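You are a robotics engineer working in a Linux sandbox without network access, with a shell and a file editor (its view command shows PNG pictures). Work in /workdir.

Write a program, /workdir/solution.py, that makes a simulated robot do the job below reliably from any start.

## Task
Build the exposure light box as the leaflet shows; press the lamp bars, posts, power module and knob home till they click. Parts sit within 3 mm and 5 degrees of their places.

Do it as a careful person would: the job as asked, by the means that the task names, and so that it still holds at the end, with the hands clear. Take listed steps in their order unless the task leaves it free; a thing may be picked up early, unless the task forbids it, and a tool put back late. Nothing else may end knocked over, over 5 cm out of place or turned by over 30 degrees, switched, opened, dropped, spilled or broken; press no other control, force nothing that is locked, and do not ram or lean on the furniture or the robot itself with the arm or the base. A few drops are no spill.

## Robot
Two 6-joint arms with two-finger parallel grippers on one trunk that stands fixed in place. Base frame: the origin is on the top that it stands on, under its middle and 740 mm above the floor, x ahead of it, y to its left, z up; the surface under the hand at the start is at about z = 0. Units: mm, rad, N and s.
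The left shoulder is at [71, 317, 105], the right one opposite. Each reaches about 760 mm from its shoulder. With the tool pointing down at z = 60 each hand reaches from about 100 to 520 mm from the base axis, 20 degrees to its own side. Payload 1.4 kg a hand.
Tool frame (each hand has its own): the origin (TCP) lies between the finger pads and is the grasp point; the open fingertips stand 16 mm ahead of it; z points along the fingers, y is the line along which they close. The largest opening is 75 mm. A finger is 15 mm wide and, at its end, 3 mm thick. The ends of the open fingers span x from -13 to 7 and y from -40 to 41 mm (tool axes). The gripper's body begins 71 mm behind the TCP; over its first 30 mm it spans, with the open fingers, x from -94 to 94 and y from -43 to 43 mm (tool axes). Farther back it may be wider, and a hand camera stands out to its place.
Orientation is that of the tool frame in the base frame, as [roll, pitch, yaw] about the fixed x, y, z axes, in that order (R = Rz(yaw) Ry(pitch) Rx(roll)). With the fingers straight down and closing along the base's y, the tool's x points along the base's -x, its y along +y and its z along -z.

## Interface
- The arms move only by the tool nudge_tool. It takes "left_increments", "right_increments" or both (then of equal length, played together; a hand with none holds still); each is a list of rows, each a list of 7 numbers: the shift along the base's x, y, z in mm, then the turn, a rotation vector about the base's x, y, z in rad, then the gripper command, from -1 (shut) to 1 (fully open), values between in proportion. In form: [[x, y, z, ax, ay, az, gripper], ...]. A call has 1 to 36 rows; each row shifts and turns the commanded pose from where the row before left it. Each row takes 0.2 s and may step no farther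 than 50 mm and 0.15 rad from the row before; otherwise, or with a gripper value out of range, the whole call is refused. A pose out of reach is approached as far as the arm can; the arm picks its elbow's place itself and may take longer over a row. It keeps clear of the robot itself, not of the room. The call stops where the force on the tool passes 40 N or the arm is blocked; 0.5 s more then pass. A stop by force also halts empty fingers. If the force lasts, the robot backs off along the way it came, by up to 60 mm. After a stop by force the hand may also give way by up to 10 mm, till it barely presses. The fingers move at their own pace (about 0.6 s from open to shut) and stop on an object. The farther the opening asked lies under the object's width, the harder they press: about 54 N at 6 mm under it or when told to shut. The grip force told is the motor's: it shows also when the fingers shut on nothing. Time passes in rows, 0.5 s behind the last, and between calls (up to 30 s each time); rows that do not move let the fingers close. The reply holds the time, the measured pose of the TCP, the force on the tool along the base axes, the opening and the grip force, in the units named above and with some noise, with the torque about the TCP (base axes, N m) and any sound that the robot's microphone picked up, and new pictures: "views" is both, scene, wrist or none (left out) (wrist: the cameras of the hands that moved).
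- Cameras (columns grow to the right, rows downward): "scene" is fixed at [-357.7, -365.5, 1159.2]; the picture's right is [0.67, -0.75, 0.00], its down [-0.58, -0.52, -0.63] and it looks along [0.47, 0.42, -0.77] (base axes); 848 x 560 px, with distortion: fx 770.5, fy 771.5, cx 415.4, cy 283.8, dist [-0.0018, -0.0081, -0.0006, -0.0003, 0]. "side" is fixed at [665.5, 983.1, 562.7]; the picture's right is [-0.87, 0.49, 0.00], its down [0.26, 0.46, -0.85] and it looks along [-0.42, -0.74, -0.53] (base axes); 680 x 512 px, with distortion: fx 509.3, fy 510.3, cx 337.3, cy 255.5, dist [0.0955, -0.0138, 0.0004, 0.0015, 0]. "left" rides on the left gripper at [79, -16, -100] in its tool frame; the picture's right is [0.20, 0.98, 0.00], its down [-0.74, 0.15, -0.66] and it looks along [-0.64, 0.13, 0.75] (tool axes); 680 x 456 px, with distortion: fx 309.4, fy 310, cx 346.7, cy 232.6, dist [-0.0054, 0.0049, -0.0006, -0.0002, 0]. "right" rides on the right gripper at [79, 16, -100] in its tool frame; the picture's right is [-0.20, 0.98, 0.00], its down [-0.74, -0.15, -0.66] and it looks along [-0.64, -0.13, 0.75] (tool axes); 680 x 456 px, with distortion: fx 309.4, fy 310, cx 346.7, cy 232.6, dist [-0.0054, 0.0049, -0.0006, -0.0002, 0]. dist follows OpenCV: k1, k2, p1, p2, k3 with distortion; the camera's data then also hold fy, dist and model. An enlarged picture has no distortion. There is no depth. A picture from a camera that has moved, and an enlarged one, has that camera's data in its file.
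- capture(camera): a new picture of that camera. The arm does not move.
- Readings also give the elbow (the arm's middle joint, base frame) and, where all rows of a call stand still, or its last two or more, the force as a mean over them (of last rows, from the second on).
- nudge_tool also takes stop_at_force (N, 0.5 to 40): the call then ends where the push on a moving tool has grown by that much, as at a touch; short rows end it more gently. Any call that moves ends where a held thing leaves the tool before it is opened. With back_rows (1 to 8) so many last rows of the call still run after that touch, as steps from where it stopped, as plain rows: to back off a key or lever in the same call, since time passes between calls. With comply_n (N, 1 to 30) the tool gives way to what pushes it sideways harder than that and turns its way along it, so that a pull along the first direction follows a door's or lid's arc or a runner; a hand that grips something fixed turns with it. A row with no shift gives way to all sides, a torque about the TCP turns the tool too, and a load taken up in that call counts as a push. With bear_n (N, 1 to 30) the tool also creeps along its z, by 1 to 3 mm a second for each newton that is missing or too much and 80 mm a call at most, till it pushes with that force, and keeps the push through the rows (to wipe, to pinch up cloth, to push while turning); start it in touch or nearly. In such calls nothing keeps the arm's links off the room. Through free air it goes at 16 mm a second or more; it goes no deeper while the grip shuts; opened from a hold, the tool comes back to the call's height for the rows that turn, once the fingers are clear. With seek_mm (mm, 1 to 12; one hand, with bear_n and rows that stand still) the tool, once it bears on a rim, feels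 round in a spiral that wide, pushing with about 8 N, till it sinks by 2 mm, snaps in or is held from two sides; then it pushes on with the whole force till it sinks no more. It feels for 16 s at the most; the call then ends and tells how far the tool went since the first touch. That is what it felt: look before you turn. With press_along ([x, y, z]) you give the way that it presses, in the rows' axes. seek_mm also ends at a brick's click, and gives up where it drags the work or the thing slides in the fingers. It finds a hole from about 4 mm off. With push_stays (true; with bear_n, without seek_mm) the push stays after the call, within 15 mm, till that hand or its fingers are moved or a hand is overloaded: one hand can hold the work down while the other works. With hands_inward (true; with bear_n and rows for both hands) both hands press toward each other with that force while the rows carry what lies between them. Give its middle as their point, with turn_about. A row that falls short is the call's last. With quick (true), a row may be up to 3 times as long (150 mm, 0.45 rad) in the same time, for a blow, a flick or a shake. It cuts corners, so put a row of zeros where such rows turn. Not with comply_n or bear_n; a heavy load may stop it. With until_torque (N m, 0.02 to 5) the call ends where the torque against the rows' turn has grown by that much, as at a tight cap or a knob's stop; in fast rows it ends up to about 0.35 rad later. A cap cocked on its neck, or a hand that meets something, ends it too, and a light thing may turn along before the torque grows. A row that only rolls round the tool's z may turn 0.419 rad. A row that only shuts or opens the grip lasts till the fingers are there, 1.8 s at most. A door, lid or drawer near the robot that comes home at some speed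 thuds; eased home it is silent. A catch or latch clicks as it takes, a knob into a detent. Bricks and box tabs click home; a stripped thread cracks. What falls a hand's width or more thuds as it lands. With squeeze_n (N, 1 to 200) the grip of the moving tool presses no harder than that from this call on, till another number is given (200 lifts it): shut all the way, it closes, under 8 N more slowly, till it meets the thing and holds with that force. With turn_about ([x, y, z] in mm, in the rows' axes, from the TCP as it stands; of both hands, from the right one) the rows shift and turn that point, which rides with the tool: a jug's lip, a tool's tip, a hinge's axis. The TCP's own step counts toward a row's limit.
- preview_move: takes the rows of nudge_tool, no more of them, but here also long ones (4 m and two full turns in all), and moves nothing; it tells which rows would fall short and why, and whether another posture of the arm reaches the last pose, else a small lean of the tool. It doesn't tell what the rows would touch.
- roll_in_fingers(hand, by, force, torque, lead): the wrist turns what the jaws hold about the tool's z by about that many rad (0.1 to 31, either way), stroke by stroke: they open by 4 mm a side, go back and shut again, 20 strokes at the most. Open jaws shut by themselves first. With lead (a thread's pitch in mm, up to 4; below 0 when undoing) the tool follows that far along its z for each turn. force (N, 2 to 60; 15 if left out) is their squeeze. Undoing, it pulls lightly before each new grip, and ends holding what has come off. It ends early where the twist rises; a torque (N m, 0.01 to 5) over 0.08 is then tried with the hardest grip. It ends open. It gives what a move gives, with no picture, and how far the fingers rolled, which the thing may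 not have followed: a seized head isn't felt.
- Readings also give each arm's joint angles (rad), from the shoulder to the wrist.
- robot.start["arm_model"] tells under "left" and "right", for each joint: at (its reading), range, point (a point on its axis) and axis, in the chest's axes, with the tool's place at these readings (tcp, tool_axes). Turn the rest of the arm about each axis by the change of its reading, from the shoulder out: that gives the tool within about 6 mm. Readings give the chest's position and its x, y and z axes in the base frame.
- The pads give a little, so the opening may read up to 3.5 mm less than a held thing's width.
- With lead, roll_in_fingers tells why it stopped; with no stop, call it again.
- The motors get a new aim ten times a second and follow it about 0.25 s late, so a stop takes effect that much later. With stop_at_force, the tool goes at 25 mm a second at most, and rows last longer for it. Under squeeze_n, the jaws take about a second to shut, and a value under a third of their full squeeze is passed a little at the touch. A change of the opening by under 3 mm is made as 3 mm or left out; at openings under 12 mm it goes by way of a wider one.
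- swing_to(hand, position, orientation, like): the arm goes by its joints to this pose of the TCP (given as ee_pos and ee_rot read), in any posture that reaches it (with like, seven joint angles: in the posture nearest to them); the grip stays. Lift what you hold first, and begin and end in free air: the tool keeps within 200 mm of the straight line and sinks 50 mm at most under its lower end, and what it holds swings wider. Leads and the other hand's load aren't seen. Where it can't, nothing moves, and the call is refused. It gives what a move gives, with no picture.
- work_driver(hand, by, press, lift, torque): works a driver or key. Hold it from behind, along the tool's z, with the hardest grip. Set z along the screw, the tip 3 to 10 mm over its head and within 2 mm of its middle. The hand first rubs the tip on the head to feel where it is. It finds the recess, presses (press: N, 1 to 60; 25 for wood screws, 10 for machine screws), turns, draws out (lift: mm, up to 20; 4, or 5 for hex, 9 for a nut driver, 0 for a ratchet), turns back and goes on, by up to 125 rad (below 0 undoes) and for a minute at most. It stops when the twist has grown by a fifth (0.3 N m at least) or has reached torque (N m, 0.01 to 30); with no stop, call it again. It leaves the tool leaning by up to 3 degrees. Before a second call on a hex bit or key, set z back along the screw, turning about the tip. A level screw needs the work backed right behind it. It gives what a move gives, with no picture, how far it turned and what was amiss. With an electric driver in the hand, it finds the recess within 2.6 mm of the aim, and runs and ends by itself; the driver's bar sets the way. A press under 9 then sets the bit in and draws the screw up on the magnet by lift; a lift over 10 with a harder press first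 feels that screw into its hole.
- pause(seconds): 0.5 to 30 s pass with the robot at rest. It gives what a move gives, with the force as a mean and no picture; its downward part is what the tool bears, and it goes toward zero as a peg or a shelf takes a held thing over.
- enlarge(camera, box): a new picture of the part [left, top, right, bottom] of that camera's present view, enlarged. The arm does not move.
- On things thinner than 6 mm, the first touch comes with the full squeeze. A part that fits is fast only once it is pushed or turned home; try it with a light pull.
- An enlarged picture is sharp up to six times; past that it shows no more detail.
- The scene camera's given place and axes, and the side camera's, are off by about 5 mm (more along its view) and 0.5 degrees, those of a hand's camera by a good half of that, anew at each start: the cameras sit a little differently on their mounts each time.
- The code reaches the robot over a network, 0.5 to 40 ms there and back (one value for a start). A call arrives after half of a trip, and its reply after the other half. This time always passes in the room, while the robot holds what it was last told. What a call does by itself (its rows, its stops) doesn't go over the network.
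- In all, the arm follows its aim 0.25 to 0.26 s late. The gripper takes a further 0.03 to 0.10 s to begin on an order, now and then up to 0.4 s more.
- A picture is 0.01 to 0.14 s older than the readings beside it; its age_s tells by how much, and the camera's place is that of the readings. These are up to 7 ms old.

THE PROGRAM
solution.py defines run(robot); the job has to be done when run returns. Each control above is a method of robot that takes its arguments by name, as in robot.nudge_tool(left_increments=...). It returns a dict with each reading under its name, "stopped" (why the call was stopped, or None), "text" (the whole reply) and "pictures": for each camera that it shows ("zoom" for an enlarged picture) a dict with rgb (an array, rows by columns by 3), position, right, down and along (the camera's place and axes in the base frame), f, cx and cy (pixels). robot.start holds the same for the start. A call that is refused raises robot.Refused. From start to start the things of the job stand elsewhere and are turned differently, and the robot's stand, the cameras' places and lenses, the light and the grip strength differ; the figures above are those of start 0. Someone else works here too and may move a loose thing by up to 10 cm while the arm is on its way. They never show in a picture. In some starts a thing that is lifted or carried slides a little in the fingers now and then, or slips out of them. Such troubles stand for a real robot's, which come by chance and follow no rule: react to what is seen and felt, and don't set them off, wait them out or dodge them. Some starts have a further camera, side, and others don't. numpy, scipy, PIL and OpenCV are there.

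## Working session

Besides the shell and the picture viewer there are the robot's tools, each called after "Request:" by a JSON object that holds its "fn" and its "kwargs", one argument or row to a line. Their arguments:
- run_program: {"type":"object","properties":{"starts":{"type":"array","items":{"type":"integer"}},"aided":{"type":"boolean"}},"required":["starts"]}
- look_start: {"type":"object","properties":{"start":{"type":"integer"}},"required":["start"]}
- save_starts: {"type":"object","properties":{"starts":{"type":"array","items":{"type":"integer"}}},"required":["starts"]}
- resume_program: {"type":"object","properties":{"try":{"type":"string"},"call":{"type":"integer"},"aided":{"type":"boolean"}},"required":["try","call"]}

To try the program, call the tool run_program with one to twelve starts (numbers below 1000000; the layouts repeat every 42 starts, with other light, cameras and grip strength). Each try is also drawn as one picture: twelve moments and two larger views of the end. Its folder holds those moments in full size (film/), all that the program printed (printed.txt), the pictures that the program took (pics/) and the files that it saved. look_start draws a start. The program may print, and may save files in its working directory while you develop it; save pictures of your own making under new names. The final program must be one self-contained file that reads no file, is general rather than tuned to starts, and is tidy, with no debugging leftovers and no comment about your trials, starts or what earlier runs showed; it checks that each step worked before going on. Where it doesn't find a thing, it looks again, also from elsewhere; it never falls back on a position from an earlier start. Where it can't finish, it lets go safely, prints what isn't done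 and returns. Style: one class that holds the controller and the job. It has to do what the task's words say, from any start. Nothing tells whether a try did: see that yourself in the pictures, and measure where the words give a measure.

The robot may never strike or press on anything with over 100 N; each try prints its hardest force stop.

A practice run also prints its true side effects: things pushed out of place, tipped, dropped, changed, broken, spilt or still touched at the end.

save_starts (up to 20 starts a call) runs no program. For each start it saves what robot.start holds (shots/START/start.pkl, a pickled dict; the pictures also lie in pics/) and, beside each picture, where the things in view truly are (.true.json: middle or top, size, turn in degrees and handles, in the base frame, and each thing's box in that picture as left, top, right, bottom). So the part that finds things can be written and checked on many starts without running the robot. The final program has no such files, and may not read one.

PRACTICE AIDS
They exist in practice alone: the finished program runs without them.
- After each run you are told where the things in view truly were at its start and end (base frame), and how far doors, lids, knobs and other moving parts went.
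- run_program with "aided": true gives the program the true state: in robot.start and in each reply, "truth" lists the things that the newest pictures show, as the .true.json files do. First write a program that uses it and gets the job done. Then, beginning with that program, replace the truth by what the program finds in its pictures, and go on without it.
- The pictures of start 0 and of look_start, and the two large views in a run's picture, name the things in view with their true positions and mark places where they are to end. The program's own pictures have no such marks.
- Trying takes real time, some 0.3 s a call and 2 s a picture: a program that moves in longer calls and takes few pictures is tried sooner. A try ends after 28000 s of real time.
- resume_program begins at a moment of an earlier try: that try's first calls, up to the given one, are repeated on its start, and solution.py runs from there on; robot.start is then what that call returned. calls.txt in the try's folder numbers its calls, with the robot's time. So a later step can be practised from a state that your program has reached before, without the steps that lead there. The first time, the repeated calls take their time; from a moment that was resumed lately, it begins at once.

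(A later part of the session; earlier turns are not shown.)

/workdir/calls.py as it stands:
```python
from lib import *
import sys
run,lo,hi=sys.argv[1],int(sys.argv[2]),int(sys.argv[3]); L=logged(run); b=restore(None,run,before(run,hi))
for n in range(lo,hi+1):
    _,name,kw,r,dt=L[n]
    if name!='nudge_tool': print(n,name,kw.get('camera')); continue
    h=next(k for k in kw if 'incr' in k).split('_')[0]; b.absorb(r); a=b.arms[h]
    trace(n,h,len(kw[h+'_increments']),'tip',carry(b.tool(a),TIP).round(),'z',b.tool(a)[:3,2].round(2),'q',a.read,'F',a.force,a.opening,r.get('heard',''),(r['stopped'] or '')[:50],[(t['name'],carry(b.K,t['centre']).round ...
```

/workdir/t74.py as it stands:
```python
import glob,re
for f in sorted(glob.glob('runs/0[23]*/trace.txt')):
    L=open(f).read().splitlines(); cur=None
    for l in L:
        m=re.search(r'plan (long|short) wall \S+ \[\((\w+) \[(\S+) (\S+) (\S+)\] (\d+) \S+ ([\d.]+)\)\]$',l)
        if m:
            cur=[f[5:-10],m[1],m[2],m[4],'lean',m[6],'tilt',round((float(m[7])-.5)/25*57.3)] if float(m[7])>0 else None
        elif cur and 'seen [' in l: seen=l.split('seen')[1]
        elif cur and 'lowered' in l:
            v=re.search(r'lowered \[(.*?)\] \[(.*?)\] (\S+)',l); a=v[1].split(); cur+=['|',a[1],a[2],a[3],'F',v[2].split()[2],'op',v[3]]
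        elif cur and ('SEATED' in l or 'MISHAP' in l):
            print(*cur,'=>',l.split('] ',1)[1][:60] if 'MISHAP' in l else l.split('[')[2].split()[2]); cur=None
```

Request:
{"fn": "run_program", "kwargs": {
  "starts": [39,81,123,36,78,120],
  "aided": true
}}

```text
start 39: the program ran to its end; ended at 1512 s after 1189 calls; force stops 0; side effects: none; picture: runs/041_start39/film.png
truly, at the start (base frame, mm): short wall middle [212.0, 9.0, 41.0], turned -81.0 degrees; short wall middle [246.0, 15.0, 41.0], turned -81.0 degrees; long wall middle [279.0, 20.0, 41.0], turned -81.0 degrees; long wall middle [313.0, 25.0, 41.0], turned -81.0 degrees; glass top middle [479.0, 125.0, 17.0], turned 30.0 degrees; pressure lid middle [533.0, -491.0, 28.0], turned -81.0 degrees; lamp bar middle [190.0, -603.0, 8.0], turned -101.0 degrees; lamp bar middle [629.0, -736.0, 8.0], turned -18.0 degrees; lamp bar middle [387.0, -510.0, 17.0], turned -81.0 degrees; lamp bar middle [430.0, -503.0, 17.0], turned -81.0 degrees; corner post middle [355.0, -662.0, 52.0], turned -81.0 degrees; corner post middle [409.0, -653.0, 52.0], turned -81.0 degrees; corner post middle [463.0, -644.0, 52.0], turned -81.0 degrees; corner post middle [518.0, -635.0, 52.0], turned -81.0 degrees; power module middle [266.0, -220.0, 21.0], turned -81.0 degrees; timer knob middle [137.0, -125.0, 10.0], turned -141.0 degrees
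truly, at the end (base frame, mm): short wall middle [450.0, -139.0, 63.0], turned -171.0 degrees; short wall middle [484.0, -347.0, 63.0], turned -171.0 degrees; long wall middle [547.0, -231.0, 63.0], turned 99.0 degrees; long wall middle [389.0, -256.0, 63.0], turned 99.0 degrees; glass top middle [467.0, -243.0, 101.0], turned -81.0 degrees; pressure lid middle [467.0, -243.0, 118.0], turned -81.0 degrees; lamp bar middle [521.0, -235.0, 36.0], turned -81.0 degrees; lamp bar middle [414.0, -252.0, 36.0], turned 99.0 degrees; lamp bar middle [485.0, -240.0, 36.0], turned -81.0 degrees; lamp bar middle [450.0, -246.0, 36.0], turned -81.0 degrees; corner post middle [530.0, -127.0, 62.0], turned 9.0 degrees; corner post middle [563.0, -334.0, 62.0], turned 9.0 degrees; corner post middle [372.0, -152.0, 62.0], turned 9.0 degrees; corner post middle [405.0, -360.0, 62.0], turned 9.0 degrees; power module middle [340.0, -208.0, 38.0], turned 99.0 degrees; timer knob middle [360.0, -331.0, 44.0], turned -107.0 degrees
Mishap: the right arm was stopped: stopped in row 4 (right hand): the held thing left the tool; the commanded pose is now the measured one
Mishap: the right arm was stopped: stopped in row 6 (right hand): the held thing left the tool; the commanded pose is now the measured one
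The light box is built.

start 81: the program ran to its end; ended at 1272 s after 999 calls; force stops 0; side effects: none; picture: runs/041_start81/film.png
truly, at the start (base frame, mm): short wall middle [212.0, 9.0, 41.0], turned -81.0 degrees; short wall middle [246.0, 15.0, 41.0], turned -81.0 degrees; long wall middle [279.0, 20.0, 41.0], turned -81.0 degrees; long wall middle [313.0, 25.0, 41.0], turned -81.0 degrees; glass top middle [479.0, 125.0, 17.0], turned 30.0 degrees; pressure lid middle [533.0, -491.0, 28.0], turned -81.0 degrees; lamp bar middle [190.0, -603.0, 8.0], turned -101.0 degrees; lamp bar middle [629.0, -736.0, 8.0], turned -18.0 degrees; lamp bar middle [387.0, -510.0, 17.0], turned -81.0 degrees; lamp bar middle [430.0, -503.0, 17.0], turned -81.0 degrees; corner post middle [355.0, -662.0, 52.0], turned -81.0 degrees; corner post middle [409.0, -653.0, 52.0], turned -81.0 degrees; corner post middle [463.0, -644.0, 52.0], turned -81.0 degrees; corner post middle [518.0, -635.0, 52.0], turned -81.0 degrees; power module middle [266.0, -220.0, 21.0], turned -81.0 degrees; timer knob middle [137.0, -125.0, 10.0], turned -141.0 degrees
truly, at the end (base frame, mm): short wall middle [450.0, -139.0, 63.0], turned -171.0 degrees; short wall middle [485.0, -347.0, 63.0], turned -171.0 degrees; long wall middle [546.0, -231.0, 63.0], turned 99.0 degrees; long wall middle [389.0, -255.0, 63.0], turned 99.0 degrees; glass top middle [468.0, -243.0, 101.0], turned -81.0 degrees; pressure lid middle [468.0, -243.0, 118.0], turned -81.0 degrees; lamp bar middle [521.0, -235.0, 36.0], turned 99.0 degrees; lamp bar middle [414.0, -252.0, 36.0], turned 99.0 degrees; lamp bar middle [485.0, -241.0, 36.0], turned -81.0 degrees; lamp bar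 middle [450.0, -246.0, 36.0], turned -81.0 degrees; corner post middle [530.0, -127.0, 62.0], turned 8.0 degrees; corner post middle [563.0, -334.0, 62.0], turned 9.0 degrees; corner post middle [372.0, -152.0, 62.0], turned 9.0 degrees; corner post middle [405.0, -360.0, 62.0], turned 9.0 degrees; power module middle [340.0, -208.0, 38.0], turned -81.0 degrees; timer knob middle [360.0, -332.0, 44.0], turned -115.0 degrees
The light box is built.

start 123: the program ran to its end; ended at 1388 s after 1045 calls; force stops 0; side effects: none; picture: runs/041_start123/film.png
truly, at the start (base frame, mm): short wall middle [212.0, 9.0, 41.0], turned -81.0 degrees; short wall middle [246.0, 15.0, 41.0], turned -81.0 degrees; long wall middle [279.0, 20.0, 41.0], turned -81.0 degrees; long wall middle [313.0, 25.0, 41.0], turned -81.0 degrees; glass top middle [479.0, 125.0, 17.0], turned 30.0 degrees; pressure lid middle [533.0, -491.0, 28.0], turned -81.0 degrees; lamp bar middle [190.0, -603.0, 8.0], turned -101.0 degrees; lamp bar middle [629.0, -736.0, 8.0], turned -18.0 degrees; lamp bar middle [387.0, -510.0, 17.0], turned -81.0 degrees; lamp bar middle [430.0, -503.0, 17.0], turned -81.0 degrees; corner post middle [355.0, -662.0, 52.0], turned -81.0 degrees; corner post middle [409.0, -653.0, 52.0], turned -81.0 degrees; corner post middle [463.0, -644.0, 52.0], turned -81.0 degrees; corner post middle [518.0, -635.0, 52.0], turned -81.0 degrees; power module middle [266.0, -220.0, 21.0], turned -81.0 degrees; timer knob middle [137.0, -125.0, 10.0], turned -141.0 degrees
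truly, at the end (base frame, mm): short wall middle [450.0, -139.0, 63.0], turned -171.0 degrees; short wall middle [484.0, -347.0, 63.0], turned -171.0 degrees; long wall middle [547.0, -231.0, 63.0], turned 99.0 degrees; long wall middle [388.0, -256.0, 63.0], turned 99.0 degrees; glass top middle [468.0, -243.0, 101.0], turned -81.0 degrees; pressure lid middle [468.0, -243.0, 118.0], turned -81.0 degrees; lamp bar middle [521.0, -235.0, 36.0], turned 99.0 degrees; lamp bar middle [414.0, -252.0, 36.0], turned 99.0 degrees; lamp bar middle [485.0, -241.0, 36.0], turned 99.0 degrees; lamp bar middle [450.0, -246.0, 36.0], turned -81.0 degrees; corner post middle [530.0, -127.0, 62.0], turned 9.0 degrees; corner post middle [563.0, -334.0, 62.0], turned 9.0 degrees; corner post middle [372.0, -152.0, 62.0], turned 9.0 degrees; corner post middle [405.0, -360.0, 62.0], turned -81.0 degrees; power module middle [340.0, -208.0, 38.0], turned 99.0 degrees; timer knob middle [360.0, -332.0, 44.0], turned 103.0 degrees
Mishap: no arm could take a lamp bar as it lay
The light box is built.

start 36: the program ran to its end; ended at 1703 s after 1482 calls; force stops 0; side effects: none; picture: runs/041_start36/film.png
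truly, at the start (base frame, mm): short wall middle [297.0, 539.0, 41.0], turned -96.0 degrees; short wall middle [331.0, 535.0, 41.0], turned -96.0 degrees; long wall middle [365.0, 531.0, 41.0], turned -96.0 degrees; long wall middle [399.0, 527.0, 41.0], turned -96.0 degrees; glass top middle [516.0, 514.0, 17.0], turned -96.0 degrees; pressure lid middle [472.0, -30.0, 28.0], turned -96.0 degrees; lamp bar middle [172.0, -50.0, 14.0], turned 175.0 degrees; lamp bar middle [282.0, -3.0, 17.0], turned -96.0 degrees; lamp bar middle [243.0, -106.0, 17.0], turned -10.0 degrees; lamp bar middle [370.0, -13.0, 17.0], turned -96.0 degrees; corner post middle [255.0, -146.0, 52.0], turned -96.0 degrees; corner post middle [309.0, -152.0, 52.0], turned -96.0 degrees; corner post middle [364.0, -158.0, 52.0], turned -96.0 degrees; corner post middle [419.0, -164.0, 52.0], turned -96.0 degrees; power module middle [170.0, 430.0, 12.0], turned 118.0 degrees; timer knob middle [274.0, 179.0, 19.0], turned -96.0 degrees
truly, at the end (base frame, mm): short wall middle [487.0, 332.0, 63.0], turned 174.0 degrees; short wall middle [463.0, 123.0, 63.0], turned 174.0 degrees; long wall middle [555.0, 217.0, 63.0], turned -97.0 degrees; long wall middle [396.0, 236.0, 63.0], turned 83.0 degrees; glass top middle [475.0, 227.0, 101.0], turned -97.0 degrees; pressure lid middle [476.0, 227.0, 118.0], turned -97.0 degrees; lamp bar middle [529.0, 221.0, 36.0], turned -96.0 degrees; lamp bar middle [493.0, 225.0, 36.0], turned 84.0 degrees; lamp bar middle [422.0, 233.0, 36.0], turned -96.0 degrees; lamp bar middle [458.0, 229.0, 36.0], turned -96.0 degrees; corner post middle [567.0, 322.0, 62.0], turned -7.0 degrees; corner post middle [543.0, 113.0, 62.0], turned -7.0 degrees;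 corner post middle [408.0, 340.0, 62.0], turned -7.0 degrees; corner post middle [384.0, 131.0, 62.0], turned -6.0 degrees; power module middle [362.0, 295.0, 38.0], turned -96.0 degrees; timer knob middle [348.0, 171.0, 44.0], turned -123.0 degrees
Mishap: the long wall does not go into its seat
The light box is built.

start 78: the program ran to its end; ended at 2508 s after 2522 calls; force stops 0; side effects: none; picture: runs/041_start78/film.png
truly, at the start (base frame, mm): short wall middle [297.0, 539.0, 41.0], turned -96.0 degrees; short wall middle [331.0, 535.0, 41.0], turned -96.0 degrees; long wall middle [365.0, 531.0, 41.0], turned -96.0 degrees; long wall middle [399.0, 527.0, 41.0], turned -96.0 degrees; glass top middle [516.0, 514.0, 17.0], turned -96.0 degrees; pressure lid middle [472.0, -30.0, 28.0], turned -96.0 degrees; lamp bar middle [172.0, -50.0, 14.0], turned 175.0 degrees; lamp bar middle [282.0, -3.0, 17.0], turned -96.0 degrees; lamp bar middle [243.0, -106.0, 17.0], turned -10.0 degrees; lamp bar middle [370.0, -13.0, 17.0], turned -96.0 degrees; corner post middle [255.0, -146.0, 52.0], turned -96.0 degrees; corner post middle [309.0, -152.0, 52.0], turned -96.0 degrees; corner post middle [364.0, -158.0, 52.0], turned -96.0 degrees; corner post middle [419.0, -164.0, 52.0], turned -96.0 degrees; power module middle [170.0, 430.0, 12.0], turned 118.0 degrees; timer knob middle [274.0, 179.0, 19.0], turned -96.0 degrees
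truly, at the end (base frame, mm): short wall middle [487.0, 332.0, 63.0], turned 174.0 degrees; short wall middle [464.0, 123.0, 63.0], turned 174.0 degrees; long wall middle [556.0, 219.0, 63.0], turned 84.0 degrees; long wall middle [396.0, 237.0, 63.0], turned 83.0 degrees; glass top middle [475.0, 227.0, 101.0], turned -96.0 degrees; pressure lid middle [476.0, 228.0, 118.0], turned -96.0 degrees; lamp bar middle [529.0, 221.0, 36.0], turned -96.0 degrees; lamp bar middle [493.0, 225.0, 36.0], turned 84.0 degrees; lamp bar middle [422.0, 233.0, 36.0], turned -96.0 degrees; lamp bar middle [458.0, 229.0, 36.0], turned -96.0 degrees; corner post middle [567.0, 322.0, 62.0], turned -6.0 degrees; corner post middle [543.0, 114.0, 62.0], turned -7.0 degrees; corner post middle [408.0, 340.0, 62.0], turned -6.0 degrees; corner post middle [384.0, 132.0, 62.0], turned -7.0 degrees; power module middle [362.0, 295.0, 38.0], turned -96.0 degrees; timer knob middle [348.0, 171.0, 44.0], turned -121.0 degrees
Mishap: the long wall does not go into its seat
Mishap: the long wall does not go into its seat
Mishap: the left arm was stopped: row 24 (row 24: joint 4 at its end (1 is at the shoulder); short by 6.0 mm and 0.105 rad)
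Mishap: the long wall does not go into its seat
Mishap: the left arm was stopped: row 21 (row 21: joint 4 at its end (1 is at the shoulder); short by 6.0 mm and 0.105 rad)
Mishap: the long wall does not go into its seat
Mishap: the long wall does not go into its seat
The light box is built.

start 120: the program ran to its end; ended at 1560 s after 1221 calls; force stops 0; side effects: none; picture: runs/041_start120/film.png
truly, at the start (base frame, mm): short wall middle [297.0, 539.0, 41.0], turned -96.0 degrees; short wall middle [331.0, 535.0, 41.0], turned -96.0 degrees; long wall middle [365.0, 531.0, 41.0], turned -96.0 degrees; long wall middle [399.0, 527.0, 41.0], turned -96.0 degrees; glass top middle [516.0, 514.0, 17.0], turned -96.0 degrees; pressure lid middle [472.0, -30.0, 28.0], turned -96.0 degrees; lamp bar middle [172.0, -50.0, 14.0], turned 175.0 degrees; lamp bar middle [282.0, -3.0, 17.0], turned -96.0 degrees; lamp bar middle [243.0, -106.0, 17.0], turned -10.0 degrees; lamp bar middle [370.0, -13.0, 17.0], turned -96.0 degrees; corner post middle [255.0, -146.0, 52.0], turned -96.0 degrees; corner post middle [309.0, -152.0, 52.0], turned -96.0 degrees; corner post middle [364.0, -158.0, 52.0], turned -96.0 degrees; corner post middle [419.0, -164.0, 52.0], turned -96.0 degrees; power module middle [170.0, 430.0, 12.0], turned 118.0 degrees; timer knob middle [274.0, 179.0, 19.0], turned -96.0 degrees
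truly, at the end (base frame, mm): short wall middle [488.0, 331.0, 63.0], turned 174.0 degrees; short wall middle [464.0, 123.0, 63.0], turned 174.0 degrees; long wall middle [397.0, 236.0, 63.0], turned 84.0 degrees; long wall middle [556.0, 218.0, 63.0], turned 84.0 degrees; glass top middle [475.0, 227.0, 101.0], turned -96.0 degrees; pressure lid middle [476.0, 228.0, 118.0], turned -96.0 degrees; lamp bar middle [529.0, 221.0, 36.0], turned -97.0 degrees; lamp bar middle [494.0, 225.0, 36.0], turned 84.0 degrees; lamp bar middle [422.0, 233.0, 36.0], turned -96.0 degrees; lamp bar middle [458.0, 229.0, 36.0], turned -97.0 degrees; corner post middle [567.0, 322.0, 62.0], turned -7.0 degrees; corner post middle [544.0, 114.0, 62.0], turned -7.0 degrees; corner post middle [408.0, 340.0, 62.0], turned -7.0 degrees; corner post middle [385.0, 131.0, 62.0], turned -6.0 degrees; power module middle [363.0, 295.0, 38.0], turned -96.0 degrees; timer knob middle [349.0, 171.0, 44.0], turned -100.0 degrees
Mishap: the lamp bar did not go home
The light box is built.
```

```bash
cd /workdir; sed -i "s/runs\/0\[23\]\*/runs\/0[2-9]*/" t74.py; python3 t74.py | awk '$9>=13' | tail -32; grep -n "plan long wall\|plan air\|MISHAP" runs/041_start78/trace.txt | cut -c1-220 | head -40
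```

```text
035_start155 long left 80.0 lean 21 tilt 4 | -0.4 35.7 -0.3 F -0.8 op 3.2 | -0.7 -0.3 -0.4 F 1.6 op 3.8 => 0
035_start171 long left 80.0 lean 31 tilt 7 | 0.6 34.5 2.0 F -0.1 op 3.2 | 0.1 -0.3 0.1 F 0.7 op 4.0 => -0.1
036_start108 long right 80.0 lean 14 tilt 10 | 1.3 45.0 6.8 F 4.7 op 3.2 | 1.5 -0.8 2.1 F 2.5 op 4.0 => -0.2
036_start109 long left 80.0 lean 60 tilt 10 | 1.3 50.1 6.9 F 2.9 op 3.1 | 2.9 22.9 4.3 F 4.7 op 4.5 => MISHAP RuntimeError(the long wall sticks on its way down)
036_start109 long left 80.0 lean 61 tilt 10 | 0.3 36.4 2.8 F 0.8 op 3.1 | 0.4 -0.4 0.4 F 2.3 op 3.9 => -0.4
036_start111 long left 80.0 lean 31 tilt 7 | 0.9 41.1 4.1 F 1.3 op 3.1 | 0.2 1.2 0.2 F 1.3 op 3.8 => 0
036_start84 long left 80.0 lean 19 tilt 16 | 1.9 52.8 14.4 F 5.6 op 3.3 | 6.9 30.4 13.1 F 7. op 4.2 => MISHAP RuntimeError(the long wall sticks on its way down)
036_start84 long left 80.0 lean 19 tilt 16 | 1.6 51.8 13.5 F 4.8 op 3.3 | 6.3 25.3 11.7 F 5.5 op 4.2 => MISHAP RuntimeError(the long wall sticks on its way down)
036_start84 long left 80.0 lean 20 tilt 16 | -3.3 32.9 9.9 F -0.9 op 3.3 | -2.7 -4.7 6.6 F -0.7 op 3.9 => 0.7
036_start84 long left 80.0 lean 20 tilt 16 | 14.5 32.6 14.7 F -1.7 op 3.0 | 6.9 -8.9 9.9 F -0.7 op 3.9 => 1.3
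036_start85 long left 80.0 lean 33 tilt 13 | -2.7 51.8 9.2 F 5.6 op 3.2 | -3.5 -0.6 3.6 F 2.9 op 4.4 => -0.2
036_start95 long left 80.0 lean 61 tilt 10 | 2.2 48.5 5.7 F 4. op 3.1 | 1.8 -0.4 2.1 F 0.6 op 3.9 => 0.3
037_start126 long left 80.0 lean 19 tilt 16 | 2.2 52.2 14.2 F 4.3 op 3.2 | 8.7 20.4 12.4 F 5.7 op 4.0 => 0
037_start133 long left 80.0 lean 32 tilt 10 | 1.8 46.9 7.3 F 4.2 op 3.1 | 1.8 2.4 2.4 F 2.1 op 4.1 => 0
037_start138 long left 80.0 lean 32 tilt 13 | 2.3 50.5 11.0 F 5.1 op 3.1 | 5.1 25.6 7.8 F 6.5 op 4.2 => 0
037_start139 long right 80.0 lean 33 tilt 13 | 0.9 48.9 10.5 F 3.4 op 3.1 | 2.3 36.0 9.2 F 9.4 op 4.3 => -0.2
037_start151 long left 80.0 lean 61 tilt 10 | 1.4 50.3 7.4 F 2.4 op 3.2 | 1.6 0.8 2.6 F 0.7 op 4.2 => -0.4
037_start84 long left 80.0 lean 19 tilt 16 | 2.0 52.7 14.2 F 7.3 op 3.3 | 7.4 28.7 12.5 F 6.8 op 4.2 => 0.2
041_start120 long left 80.0 lean 42 tilt 13 | -3.2 51.8 10.0 F 5.3 op 3.2 | -1.4 12.7 6.4 F 3.7 op 5.1 => -0.1
041_start123 long right 80.0 lean 17 tilt 13 | 2.0 50.5 10.4 F 3.8 op 3.2 | 6.4 7.8 7.1 F 2.7 op 5.3 => -0.1
041_start36 long left 80.0 lean 42 tilt 13 => MISHAP RuntimeError(the long wall does not go into its seat)
041_start36 long left 80.0 lean 42 tilt 16 | -4.3 55.2 12.5 F 7.6 op 3.1 | -3.1 27.4 9.0 F 7.1 op 4.7 => -0.1
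041_start39 long right 80.0 lean 16 tilt 13 | 2.0 51.2 11.5 F 6. op 3.1 | 6.5 0.2 7.1 F 0.7 op 4.8 => -0.1
041_start78 long left 80.0 lean 42 tilt 13 => MISHAP RuntimeError(the long wall does not go into its seat)
041_start78 long left 80.0 lean 41 tilt 13 => MISHAP RuntimeError(the long wall does not go into its seat)
041_start78 long left 80.0 lean 41 tilt 16 => MISHAP RuntimeError(the left arm was stopped: row 24 (row 24
041_start78 long left 80.0 lean 41 tilt 16 => MISHAP RuntimeError(the long wall does not go into its seat)
041_start78 long left 80.0 lean 42 tilt 13 => MISHAP RuntimeError(the left arm was stopped: row 21 (row 21
041_start78 long left 80.0 lean 19 tilt 16 => MISHAP RuntimeError(the long wall does not go into its seat)
041_start78 long left 80.0 lean 16 tilt 16 => MISHAP RuntimeError(the long wall does not go into its seat)
041_start78 long left 80.0 lean 17 tilt 16 | -3.4 55.1 13.1 F 7.1 op 3.2 | 1.7 2.1 8.5 F 0.7 op 6.0 => -0.2
041_start81 long right 80.0 lean 17 tilt 13 | 1.6 50.3 10.2 F 6.8 op 3.4 | 4.5 7.1 5.6 F 3.7 op 5.1 => -0.2
266:[639 t874] plan long wall 9.08 [(left [-291.0 -144.0 12.0] 40 6.5 [0 0 0]) (left [0.0 80.0 93.0] 42 11.9 6.2)]
269:[643 t883] plan long wall 9.08 [(left [-290.0 -144.0 11.0] 40 6.4 [0 0 0]) (left [0.0 80.0 93.0] 42 11.9 6.2)]
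275:[662 t902] plan long wall 7.55 [(left [0.0 80.0 93.0] 42 12.8 6.2)]
330:[911 t1099] MISHAP RuntimeError(the long wall does not go into its seat)
334:[916 t1103] plan long wall 8.91 [(left [0.0 80.0 93.0] 41 14.4 6.2)]
391:[1178 t1304] MISHAP RuntimeError(the long wall does not go into its seat)
395:[1183 t1308] plan long wall 8.87 [(left [0.0 80.0 94.0] 41 13.8 7.5)]
397:[1184 t1316] MISHAP RuntimeError(the left arm was stopped: row 24 (row 24: joint 4 at its end (1 is at the shoulder); short by 6.0 mm and 0.105 rad))
401:[1188 t1318] plan long wall 10.37 [(left [0.0 80.0 94.0] 41 13.8 7.5)]
455:[1429 t1508] MISHAP RuntimeError(the long wall does not go into its seat)
459:[1434 t1512] plan long wall 13.41 [(left [0.0 80.0 93.0] 42 12.0 6.2)]
461:[1435 t1519] MISHAP RuntimeError(the left arm was stopped: row 21 (row 21: joint 4 at its end (1 is at the shoulder); short by 6.0 mm and 0.105 rad))
465:[1439 t1521] plan long wall 14.55 [(left [0.0 80.0 94.0] 42 12.0 7.5)]
468:[1446 t1540] plan long wall 9.0 [(left [-404.0 -343.0 0.0] 10 35.0 [0 0 0]) (left [0.0 80.0 94.0] 19 20.7 7.5)]
471:[1449 t1544] plan long wall 9.0 [(left [-405.0 -342.0 0.0] 10 35.3 [0 0 0]) (left [0.0 80.0 94.0] 19 20.7 7.5)]
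477:[1466 t1561] plan long wall 8.26 [(left [0.0 80.0 94.0] 19 18.2 7.5)]
533:[1721 t1760] MISHAP RuntimeError(the long wall does not go into its seat)
537:[1726 t1764] plan long wall 8.49 [(left [0.0 80.0 94.0] 16 24.6 7.5)]
591:[1967 t1960] MISHAP RuntimeError(the long wall does not go into its seat)
595:[1972 t1964] plan long wall 9.64 [(left [0.0 80.0 94.0] 17 23.5 7.5)]
643:[2173 t2139] plan long wall 2.32 [(left [-291.0 -110.0 12.0] 30 21.6 [0 0 0]) (left [0.0 -80.0 93.0] 30 9.3 0.0)]
646:[2177 t2147] plan long wall 2.32 [(left [-291.0 -110.0 12.0] 30 21.8 [0 0 0]) (left [0.0 -80.0 93.0] 30 9.3 0.0)]
652:[2196 t2165] plan long wall 1.03 [(left [0.0 -80.0 93.0] 30 7.4 0.0)]
```

```bash
cd /workdir && sed -n 272,330p runs/041_start78/trace.txt | grep -E "land|seen|hold" | sed -E 's/reg \[.*\] moved/moved/; s/ t[0-9]+\]/]/; s/\.0\b//g' | cut -c1-210 | head -34; sed -n '/^def post_shape/,/^def glass/p' src/c_kit.py; sed -n '/^def off/,/^def /p' rec.py
```

```text
[662] hold 3.2 [0.84 0.83 0.84] 0.76 [(side 145 0.83 [0 0 -0]) (left 86 0.87 [-0.6 -0.4 0.6]) (right 16 0.87 [0.2 -0.1 -0])] moved [0.7 0.8 -1.5 0.3 0 -0] sd [0.8 0.4 0.5 0.2 0.1 0.1] true ([0.3 0.2 -0.4] 0.6 0
[670] hold 3.2 [0.88] 0.38 [(side 129 0.97 [-0.1 0.1 -0]) (right 155 0.83 [0 0.1 0.1]) (left 96 0.87 [-0.5 -1 0.5]) (scene 78 0.84 [0 0 -0.1])] moved [-0.7 7.5 -5.1 -0.3 -0.2 0.3] sd [0.2 0.1 0.2 0.1 0.1 0.1] t
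[677] hold 3.2 [0.87] 0.24 [(side 122 0.84 [0 0 -0]) (right 149 0.83 [0 0 0.2]) (left 90 0.92 [-0.5 -0.9 0.3]) (scene 77 0.92 [0 0 -0.1])] moved [2.6 -3.3 2.8 0.1 -0.1 -0.4] sd [0.2 0.1 0.2 0.1 0.1 0.1] true ([
[684] hold 3.2 [0.87] 0.3 [(side 122 0.89 [0 0 -0]) (right 149 0.82 [0 0.1 0.1]) (left 90 0.89 [-0.5 -0.8 0.4]) (scene 80 0.92 [0 0 -0.1])] moved [0.3 0.6 -0.3 0 -0.1 -0.1] sd [0.2 0.1 0.2 0.1 0.1 0.1] true ([0
[686] land 0 [-0.7 2 -3.1 1 0.1 -0.1] 2.91 [-0.2 -1.  -0.3]
[691] hold 3.2 [0.88] 0.17 [(side 109 0.93 [0 0.1 -0]) (right 140 0.84 [0 0.1 0.1]) (left 87 0.88 [-0.1 -0.2 0.1]) (scene 76 0.9 [0 0 -0.1])] moved [-0.1 -2.5 1.8 0.2 -0.1 0.1] sd [0.2 0.1 0.2 0.1 0.1 0.1] true
[691]   seen [-0.8 -0.5 -1.3 1.2 0 0] 1.21
[699] hold 3.2 [0.87] 0.31 [(side 118 0.9 [0 0.1 -0]) (right 140 0.84 [0 0.1 0.1]) (left 91 0.83 [-0.4 -0.6 0.3]) (scene 77 0.91 [0 0 -0.1])] moved [-0.1 2.9 -2.4 -0.3 0.1 0] sd [0.2 0.1 0.2 0.1 0.1 0.1] true (
[706] hold 3.2 [0.89] 0.26 [(side 117 0.94 [0 0.1 -0]) (right 147 0.81 [0 0.1 0.1]) (left 89 0.92 [-0.4 -0.8 0.5]) (scene 77 0.93 [0 0 -0.1])] moved [-0.2 -0.9 0.7 0.1 0 -0.1] sd [0.2 0.1 0.2 0.1 0.1 0.1] true 
[708] land 1 [-0.2 2.2 -4.7 0.6 0.1 -0.1] 4.48 [ 1.1 -0.4 -1.2]
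[713] hold 3.2 [0.89] 0.2 [(side 108 0.93 [0 0 -0]) (right 135 0.83 [0 0.1 0.1]) (left 88 0.93 [-0.1 -0.2 -0]) (scene 72 0.93 [0 0 -0.1])] moved [0.1 -2 1.5 0.1 -0.2 -0] sd [0.2 0.1 0.2 0.1 0.1 0.1] true ([0.1 
[713]   seen [-0.4 0.1 -3.3 0.7 -0.1 -0.1] 3.14
[721] hold 3.2 [0.86] 0.29 [(side 122 0.84 [0 0.1 -0]) (right 141 0.83 [0 0.1 0.1]) (left 94 0.87 [-0.4 -0.7 0.5]) (scene 78 0.92 [0 0 -0.1])] moved [0.1 3.5 -2.8 -0.3 0.1 0] sd [0.2 0.1 0.2 0.1 0.1 0.1] true (
[728] hold 3.2 [0.89] 0.27 [(side 123 0.92 [0 0 -0]) (right 148 0.82 [0 0.1 0.1]) (left 89 0.92 [-0.6 -0.9 0.3]) (scene 78 0.92 [0 0 -0.1])] moved [-0.1 -1.5 1.3 0.2 0 0] sd [0.2 0.1 0.2 0.1 0.1 0.1] true ([0 0
[730] land 2 [0.5 0.4 -1.8 1 0 -0.1] 1.65 [ 1.1 -0.4  2. ]
[735] hold 3.2 [0.88] 0.21 [(side 114 0.88 [0 0.1 -0]) (right 141 0.83 [0 0.1 0.1]) (left 87 0.93 [-0.2 -0.3 0.2]) (scene 76 0.91 [0 0 -0.1])] moved [-0.1 -2.5 1.8 0.2 -0.1 -0.1] sd [0.2 0.1 0.2 0.1 0.1 0.1] tr
[735]   seen [0.4 -2.2 0.1 1.1 -0.2 -0.1] -0.36
[743] hold 3.2 [0.86] 0.31 [(side 121 0.87 [0 0 -0]) (right 143 0.85 [0 0.1 0.1]) (left 92 0.88 [-0.6 -0.8 0.3]) (scene 78 0.88 [0 0 -0.1])] moved [0.3 3.4 -2.6 -0.3 0 0] sd [0.2 0.1 0.2 0.1 0.1 0.1] true ([0.1
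[750] hold 3.2 [0.89] 0.25 [(side 122 0.92 [0 0.1 -0]) (right 149 0.82 [0 0.1 0.1]) (left 89 0.93 [-0.4 -0.9 0.5]) (scene 77 0.93 [0 0 -0.1])] moved [-0.4 -0.8 0.6 0.1 0 0.1] sd [0.2 0.1 0.2 0.1 0.1 0.1] true (
[752] land 3 [-0.4 0.3 -2.2 1.1 0 -0] 2.06 [ 1.3 -0.4  1.2]
[757] hold 3.2 [0.88] 0.18 [(side 114 0.89 [0 0 -0]) (right 142 0.84 [0 0.1 0.1]) (left 87 0.91 [-0.2 -0.3 0.1]) (scene 75 0.92 [0 0 -0.1])] moved [0.4 -3 2.1 0.2 0 -0.1] sd [0.2 0.1 0.2 0.1 0.1 0.1] true ([0.2
[757]   seen [0 -2.7 -0.1 1.3 0 -0.1] -0.02
[765] hold 3.2 [0.87] 0.27 [(side 123 0.84 [0 0 -0]) (right 143 0.86 [0 0.1 0.1]) (left 91 0.9 [-0.6 -0.9 0.3]) (scene 79 0.91 [0 0 -0.1])] moved [0 3.9 -3 -0.3 0 -0] sd [0.2 0.1 0.2 0.1 0.1 0.1] true ([0.8 -0.
[772] hold 3.2 [0.88] 0.25 [(side 122 0.89 [0 0 -0]) (right 148 0.83 [0 0.1 0.1]) (left 89 0.92 [-0.5 -0.9 0.4]) (scene 78 0.92 [0 0 -0.1])] moved [0.1 -1 0.8 0 -0.1 -0] sd [0.2 0.1 0.2 0.1 0.1 0.1] true ([0.2 
[774] land 4 [-0.8 0.5 -2.2 1 0.1 0.1] 2.1 [0.  0.7 0.6]
[779] hold 3.2 [0.87] 0.18 [(side 114 0.88 [0 0.1 -0]) (right 144 0.81 [0 0.1 0.1]) (left 87 0.94 [-0.1 -0.2 0.2]) (scene 73 0.92 [0 0 -0.1])] moved [-0.6 -2.8 2.2 0.2 -0.1 0.1] sd [0.2 0.1 0.2 0.1 0.1 0.1] tru
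[779]   seen [-1.4 -2.3 -0.1 1.2 0 0.1] 0.07
[787] hold 3.2 [0.86] 0.3 [(side 122 0.84 [0 0 -0]) (right 144 0.86 [0 0.1 0.1]) (left 94 0.85 [-0.4 -0.6 0.4]) (scene 78 0.91 [0 0 -0.1])] moved [0.1 4 -3.2 -0.3 0 -0] sd [0.2 0.1 0.2 0.1 0.1 0.1] true ([0.5 0
[794] hold 3.2 [0.9] 0.23 [(side 122 0.95 [0 0 -0]) (right 148 0.82 [0 0.1 0.2]) (left 89 0.93 [-0.5 -0.8 0.4]) (scene 79 0.93 [0 0 -0.1])] moved [0.4 -1.4 1 0.1 0 -0] sd [0.2 0.1 0.2 0.1 0.1 0.1] true ([0.4 0.
[796] land 5 [-0.3 -0.8 -2.3 0.9 0 0.2] 2.23 [ 1.2 -0.6  2.6]
[801] hold 3.2 [0.88] 0.19 [(side 117 0.88 [0 0 -0]) (right 143 0.83 [0 0.1 0.1]) (left 87 0.93 [-0.2 -0.3 0.1]) (scene 76 0.94 [0 0 -0.1])] moved [0 -2.9 2.2 0.3 -0.1 -0] sd [0.2 0.1 0.2 0.1 0.1 0.1] true ([0.
[801]   seen [-0.4 -3.7 -0.2 1.2 0 0.2] 0.04
[809] hold 3.2 [0.85] 0.28 [(side 123 0.82 [0 0.1 -0]) (right 145 0.86 [0 0.1 0.1]) (left 95 0.87 [-0.6 -0.9 0.5]) (scene 79 0.88 [0 0 -0.2])] moved [-0.1 4.7 -3.8 -0.4 0.1 0] sd [0.2 0.1 0.2 0.1 0.1 0.1] true 
[816] hold 3.2 [0.88] 0.21 [(side 123 0.92 [0 0 -0]) (right 147 0.82 [0 0.1 0.1]) (left 90 0.89 [-0.6 -0.9 0.3]) (scene 77 0.93 [0 0 -0.1])] moved [0 -1.8 1.3 0.1 0 -0.1] sd [0.2 0.1 0.2 0.1 0.1 0.1] true ([0.5
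def post_shape():
    edges = barrel(0, 0, 73, 78, 3, step=1.2) + ring(0, 0, 81.2, 1.8) + block(0, 0, 0, 12, 10, 10, step=2)[4:]
    boxes = [solid(0, 0, 0, 12, 10, 10), solid(0, 0, 12, 72, 8, 8), solid(0, 0, 72, 81, 4.4, 4.4)]
    for i, j in itertools.product((-6.375, 6.375), repeat=2):
        edges += block(i, j, 12, 72, 7.25, 7.25, step=2.2)[:8]
        a, b = EX * np.sign(i), EY * np.sign(j)
        for at, face, other, tone in ((10 * (a + b), a, b, ANY), (10 * a + 2.75 * b, a, -b, DARKER),
                                      (10 * b + 2.75 * a, b, -a, DARKER)):
            up = np.cross(face, other) * 30
            edges.append(edge(at + EZ * 42 - up, at + EZ * 42 + up, face, other, tone, 2.2))
        boxes.append(solid(i, j, 12, 72, 7.25, 7.25))
    return shape(edges, boxes, [('metal', solid(0, 0, 12, 72, 20, 20))])


def glass_shape():
def off(b,sort,T):
    """estimate minus truth (middle xyz, yaw), and true tilt"""
    th=[t for t in (_R.truth or []) if t['name']==sort.name]
    if not th or not hasattr(b,'K'): return ''
    mid=sort.middle.copy(); mid[2]=th[0]['size'][2]/2; c=carry(T,mid)
    t=min(th,key=lambda t:np.linalg.norm(c-carry(b.K,t['centre']))); n=360/len(sort.turns)
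    return (c-carry(b.K,t['centre'])).round(1).tolist(), round(float((np.degrees(heading(T)-heading(b.K))-t['yaw']+n/2)%n-n/2),1), t['tilt']
def tie_truth(b):
```

```bash
cd /workdir && python3 calls.py 041_start78 690 722 | cut -c1-150 | grep -v nudge
```

```text
690 capture left
691 enlarge right
692 left 5 tip [ 73.  66. 145.] z [ 0.64  0.18 -0.75] q [-0.14  0.8  -0.92  1.49 -0.69  1.47] F [-2.8 -0.9 -1.9] 3.2   []
693 left 5 tip [ 73.  70. 140.] z [ 0.63  0.18 -0.75] q [-0.15  0.82 -0.94  1.5  -0.68  1.47] F [ 6.  -1.   2.3] 3.2   []
694 left 5 tip [ 75.  69. 135.] z [ 0.63  0.17 -0.75] q [-0.15  0.82 -0.93  1.49 -0.68  1.47] F [ 5.6 -0.7  1.9] 3.2   []
695 left 1 tip [ 74.  69. 134.] z [ 0.63  0.17 -0.75] q [-0.15  0.82 -0.93  1.49 -0.68  1.47] F [1.9 0.5 0. ] 3.2   []
696 enlarge scene
697 enlarge side
698 capture left
699 enlarge right
700 left 5 tip [ 73.  66. 137.] z [ 0.64  0.18 -0.75] q [-0.14  0.79 -0.88  1.47 -0.69  1.47] F [-1.5 -0.2 -1.4] 3.2   []
701 left 5 tip [ 74.  66. 138.] z [ 0.64  0.17 -0.75] q [-0.15  0.8  -0.89  1.48 -0.69  1.47] F [ 0.9 -0.9 -0.8] 3.2   []
702 left 1 tip [ 74.  66. 138.] z [ 0.64  0.17 -0.75] q [-0.15  0.8  -0.89  1.48 -0.69  1.47] F [ 1.   0.5 -0.2] 3.2   []
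703 enlarge scene
704 enlarge side
705 capture left
706 enlarge right
707 left 5 tip [ 74.  67. 140.] z [ 0.64  0.18 -0.75] q [-0.15  0.8  -0.9   1.48 -0.68  1.47] F [1.3 0.6 0. ] 3.2   []
708 left 9 tip [ 74.  69. 128.] z [ 0.64  0.19 -0.75] q [-0.15  0.77 -0.8   1.4  -0.68  1.47] F [ 1.1 -0.4 -1.2] 3.2   []
709 left 1 tip [ 74.  69. 128.] z [ 0.64  0.19 -0.75] q [-0.15  0.77 -0.8   1.4  -0.68  1.47] F [ 2.6 -0.4 -0.1] 3.2   []
710 enlarge scene
711 enlarge side
712 capture left
713 enlarge right
714 left 5 tip [ 74.  67. 147.] z [ 0.64  0.18 -0.75] q [-0.15  0.82 -0.96  1.52 -0.69  1.47] F [-4.3 -0.2 -3.2] 3.2   []
715 left 5 tip [ 76.  70. 136.] z [ 0.64  0.18 -0.75] q [-0.15  0.82 -0.92  1.48 -0.68  1.46] F [-4.1 -0.4 -2.9] 3.2   []
716 left 5 tip [ 73.  70. 137.] z [ 0.64  0.17 -0.75] q [-0.14  0.84 -0.96  1.51 -0.68  1.47] F [ 1.6  0.4 -0.2] 3.2   []
717 left 1 tip [ 73.  70. 137.] z [ 0.64  0.17 -0.75] q [-0.14  0.84 -0.96  1.51 -0.68  1.47] F [ 2.1 -0.7 -0.8] 3.2   []
718 enlarge scene
719 enlarge side
720 capture left
721 enlarge right
722 left 5 tip [ 73.  66. 141.] z [ 0.64  0.18 -0.75] q [-0.14  0.8  -0.9   1.48 -0.69  1.47] F [-4.2  0.1 -2.7] 3.2   []
```

```bash
cd /workdir && sed -n '/def register/,/def vantage/p' src/n_look.py | grep -v "trace(" ; sed -n '/def refit/,/^    def [a-q]/p' src/*.py | head -60 | grep -v "trace(" | head -5; cat t41.py | head -50
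```

```text
    def register(self, shot, spot):
        """Corrects a shot's pose by what it shows of the box so far, and notes the doubt that is left about a spot."""
        shot.spot, (shot.evidence, x, covariance) = spot, self.fit_box(shot, spot, np.diag(shot.doubt))
        shot.note = shot.name, x[:3].round(1).tolist(), round(shot.evidence)  # DEV
        if shot.evidence > 8:
            shot.pose = inv(turned(np.eye(4), x, spot)) @ shot.pose
            shot.doubt = np.linalg.cholesky(covariance + np.diag(np.repeat((0.15, 0.001), 3) ** 2))
        return shot

    def follow_box(self):
        """Looks whether the box has slid on the table, and if so moves the kit's axes along with it."""
        built = grouped([(self.plate, np.zeros(3))] + [(p.kind.form, p.seat[:3, 3]) for p in self.parts
                                                       if p.seat is not None and p.kind.clicks])

        def fit(shot, guess):
            shot = Record(**vars(shot))
            shot.pose = inv(guess) @ shot.pose
            for spread in np.outer((7, 3, 2), (1, 1, 0.001, 1e-5, 1e-5, 0.006)):
                evidence, x, _ = self.fit_box(shot, np.zeros(3), spread)
                shot.pose = inv(flat(*x[:2], 0, x[5])) @ shot.pose
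            return evidence, shot.pose @ inv(self.eye(shot.name))

        shots = [self.picture(name, skin([PLATE], 999, 70)) for name in self.fixed]
        fits = [(40, np.eye(4))] + [fit(shot, np.eye(4)) for shot in shots]
        if shots and all(evidence <= 40 for evidence, _ in fits):
            plan = plan_view(shots, (0, -25), (300, 300), 4, relief=False)
            fits += [fit(shot, T) for _, T in sweep(plan, built, np.eye(4), 4, 2.0) for shot in shots]
        back = max(fits, key=lambda found: found[0])[1]
        if np.abs(carry(back, self.plate.points) - self.plate.points).max() > 4:
            self.stand = back @ self.stand
            self.fixtures = [(back @ T, boxes) for T, boxes in self.fixtures]
            for arm in self.arms.values():
                arm.stand = back @ arm.stand
                for sighting in arm.sightings:
                    sighting.eye = back @ sighting.eye
            for part in self.parts:
                if part.pose is not None and part.seat is None:
                    part.pose = back @ part.pose

    def fit_plate(self, shot, T):
        """Fits the plate from a guess. Gives the fit's support, the pose as seen, and that pose's covariance."""
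        for reaches in ((14, 9, 5, 3), (2, 0, 0)):
            view = (shot, self.plate, functools.partial(nudged, T), [])
            x, covariance = fit_edges([view], (25, 25, 25, 0.06, 0.06, 0.08), reaches)
            T = nudged(T, x)
        whole = min(1, len(showing(shot, self.plate, T)) / len(self.plate.points) / 0.6)
        return Record(share=support(shot, self.plate, T)[1] * whole, pose=T, covariance=covariance)

    def locate_plate(self, shot, middle=(0, -25), half=(280, 280), span=0.4):
        """The best fit of the plate anywhere in a part of the table, and turned anywhere within a span."""
        plan = plan_view([shot], middle, half, 5, relief=False)
        best = self.fit_plate(shot, np.eye(4))
        for height in (0, None, 20, -20, None):
            if best.share > 0.92:
                break
            if height is None:
                guesses = [best.pose @ flat(0, y, 0, yaw)
                           for y in range(-72, 73, 36) for yaw in np.arange(0, span, np.pi)]
            else:
                guesses = [T for _, T in sweep(plan, self.plate, pose(EZ * height), 100, span)]
                guesses[3:] = [T for k, T in enumerate(guesses)
                               if k > 2 and np.linalg.norm((guesses[:k] - T)[:, :2, 3], axis=1).min() > 80][:5]
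            best = max([best] + [self.fit_plate(shot, T) for T in guesses], key=lambda fit: fit.share)
        return best

    def balance(self, shot, T):
        """Takes the plate's top as the camera's white."""
        P = carry(inv(shot.pose) @ T, skin([solid(x, -25, PLATE_TOP, PLATE_TOP, 10, 220) for x in (-88, 88)], 10))
        P = P[in_view(shot, P, cover=1)]
        if len(P):
            shot.white[:] = np.percentile(sample(shot.image, project(shot, P)[None])[0], 65, axis=0)

    def unblock(self, name, points):
        """Moves the arms out of a fixed camera's view of points."""
        eye = self.eye(name)[:3, 3]
        for arm in self.arms.values():
            q = parked(arm.name) + self.random.uniform((-1.2, -0.3, -0.5, -0.6, 0, 0), (1, 1, 0.5, 0, 0, 0), (400, 6))
            q[0] = self.joints(arm)
            P, r, _ = self.balls(arm, q)
            hidden = np.linalg.norm(np.cross(P[:, :, None] - eye, unit(points - eye)), axis=3) < r[:, None] + 15
            cramped = (self.room_for(arm, q) < 40) | (wrist_radius(q) < 90)
            self.post(arm, q[(hidden.any(1).mean(1) + 0.03 * np.linalg.norm(q - q[0], axis=1) + cramped).argmin()])

    def find_plate(self):
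        """Finds the base plate roughly, from any camera, and sets the kit's axes by it."""
        def shots():
            yield from map(self.picture, self.fixed)
            for y in (0, 280, -280, 140, -140):
                points = skin([solid(430, y, 0, 0, 340, 340)], 70)[::2]
                for name in self.fixed:
                    self.unblock(name, points)
                    yield self.picture(name)
                yield from self.scan([], points, 1)

        best = Record(share=0.65, pose=None)
        for shot in shots():
            fit = self.locate_plate(shot, (450, 0), (480, 800), 2 * np.pi)
            if fit.share > best.share and inv(fit.pose)[1, 3] < 0:
                best = fit
            if best.share > 0.8:
                break
        if best.pose is None:
            raise RuntimeError('the base plate was not found')
        self.stand = inv(flat(*best.pose[:2, 3], 0, heading(best.pose)))
        for arm in self.arms.values():
            arm.stand = self.stand
        self.fixtures = [(np.eye(4), np.array([box])) for box in (TABLE, MAT, BACK_WALL)] + [LEAFLET]

    def vantage(self, arm, points, worth, room, near=None, of=None, alone=True):
    def refit(self, arm, eye, covariance, spot):
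        """Notes where the hand's camera is, with its covariance about a spot, and fits the arm's errors anew."""
        lever = np.stack([gap(eye, turned(eye, d, spot)) / 1e-4 for d in np.eye(6) * 1e-4], 1)
        doubt = lever @ covariance @ lever.T + np.diag(np.repeat((0.4, 0.002), 3) ** 2)
        arm.sightings.append(Record(read=arm.read, eye=eye, weight=inv(np.linalg.cholesky(doubt))))
from lib import *
HOME=np.array([0,.46,-.29,1.4,0,0])
def jac(h,q):
    places, turns, T = chain(h, q); axes = joint_axes(turns)
    return np.concatenate([np.cross(axes, T[:,None,:3,3] - places)/1000, axes],-1).swapaxes(1,2)
def models(name,lam,h,q,e,stand):
    foot=pose(ARM_FOOT[h]); S=nudged(stand@foot,e[18:24])@inv(foot)
    s=(tool_pose(h,HOME)-tool_pose(h,true_joints(HOME,e) if 'g' in name else HOME+e[:6]))[:3,3]*('0' not in name)*([1,0,0] if 'x' in name else 1)
    J=jac(h,q if 'r' in name else q+e[:6])
    step=(J.swapaxes(1,2)@(np.linalg.inv(J@J.swapaxes(1,2)+lam**2*np.eye(6))@np.r_[s/1000,0,0,0])[...,None])[...,0]
    return S@tool_pose(h,true_joints(q+step,e))
data=pickle.load(open('cal.pkl','rb'))
for name,lam in [('0',.02),('r',.02),('f',.02),('rg',.02),('rx',.02),('r',.012)]:
  for n in (8,99):
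    out=[]
    for H,q,c,K,mount in data:
        sp=ARM_SPREAD
        def res(u,raw=False):
            e=u*sp; r=gap(models(name,lam,H,q,e,K),c@inv(nudged(mount,e[12:18])))
            return r if raw else np.r_[u,(r[:n]/[.5,.5,.5,.002,.002,.002]).ravel()]
        f=least_squares(res,np.zeros(len(sp)),max_nfev=25); x=f.x*sp; r=res(f.x,True); out.append((round(f.cost),np.abs(r[:,:3]).max().round(1),told(x[18:24])))
    trace(name,n,sum(o[0] for o in out),[o[:2] for o in out],*[o[2] for o in out if n>8])
```

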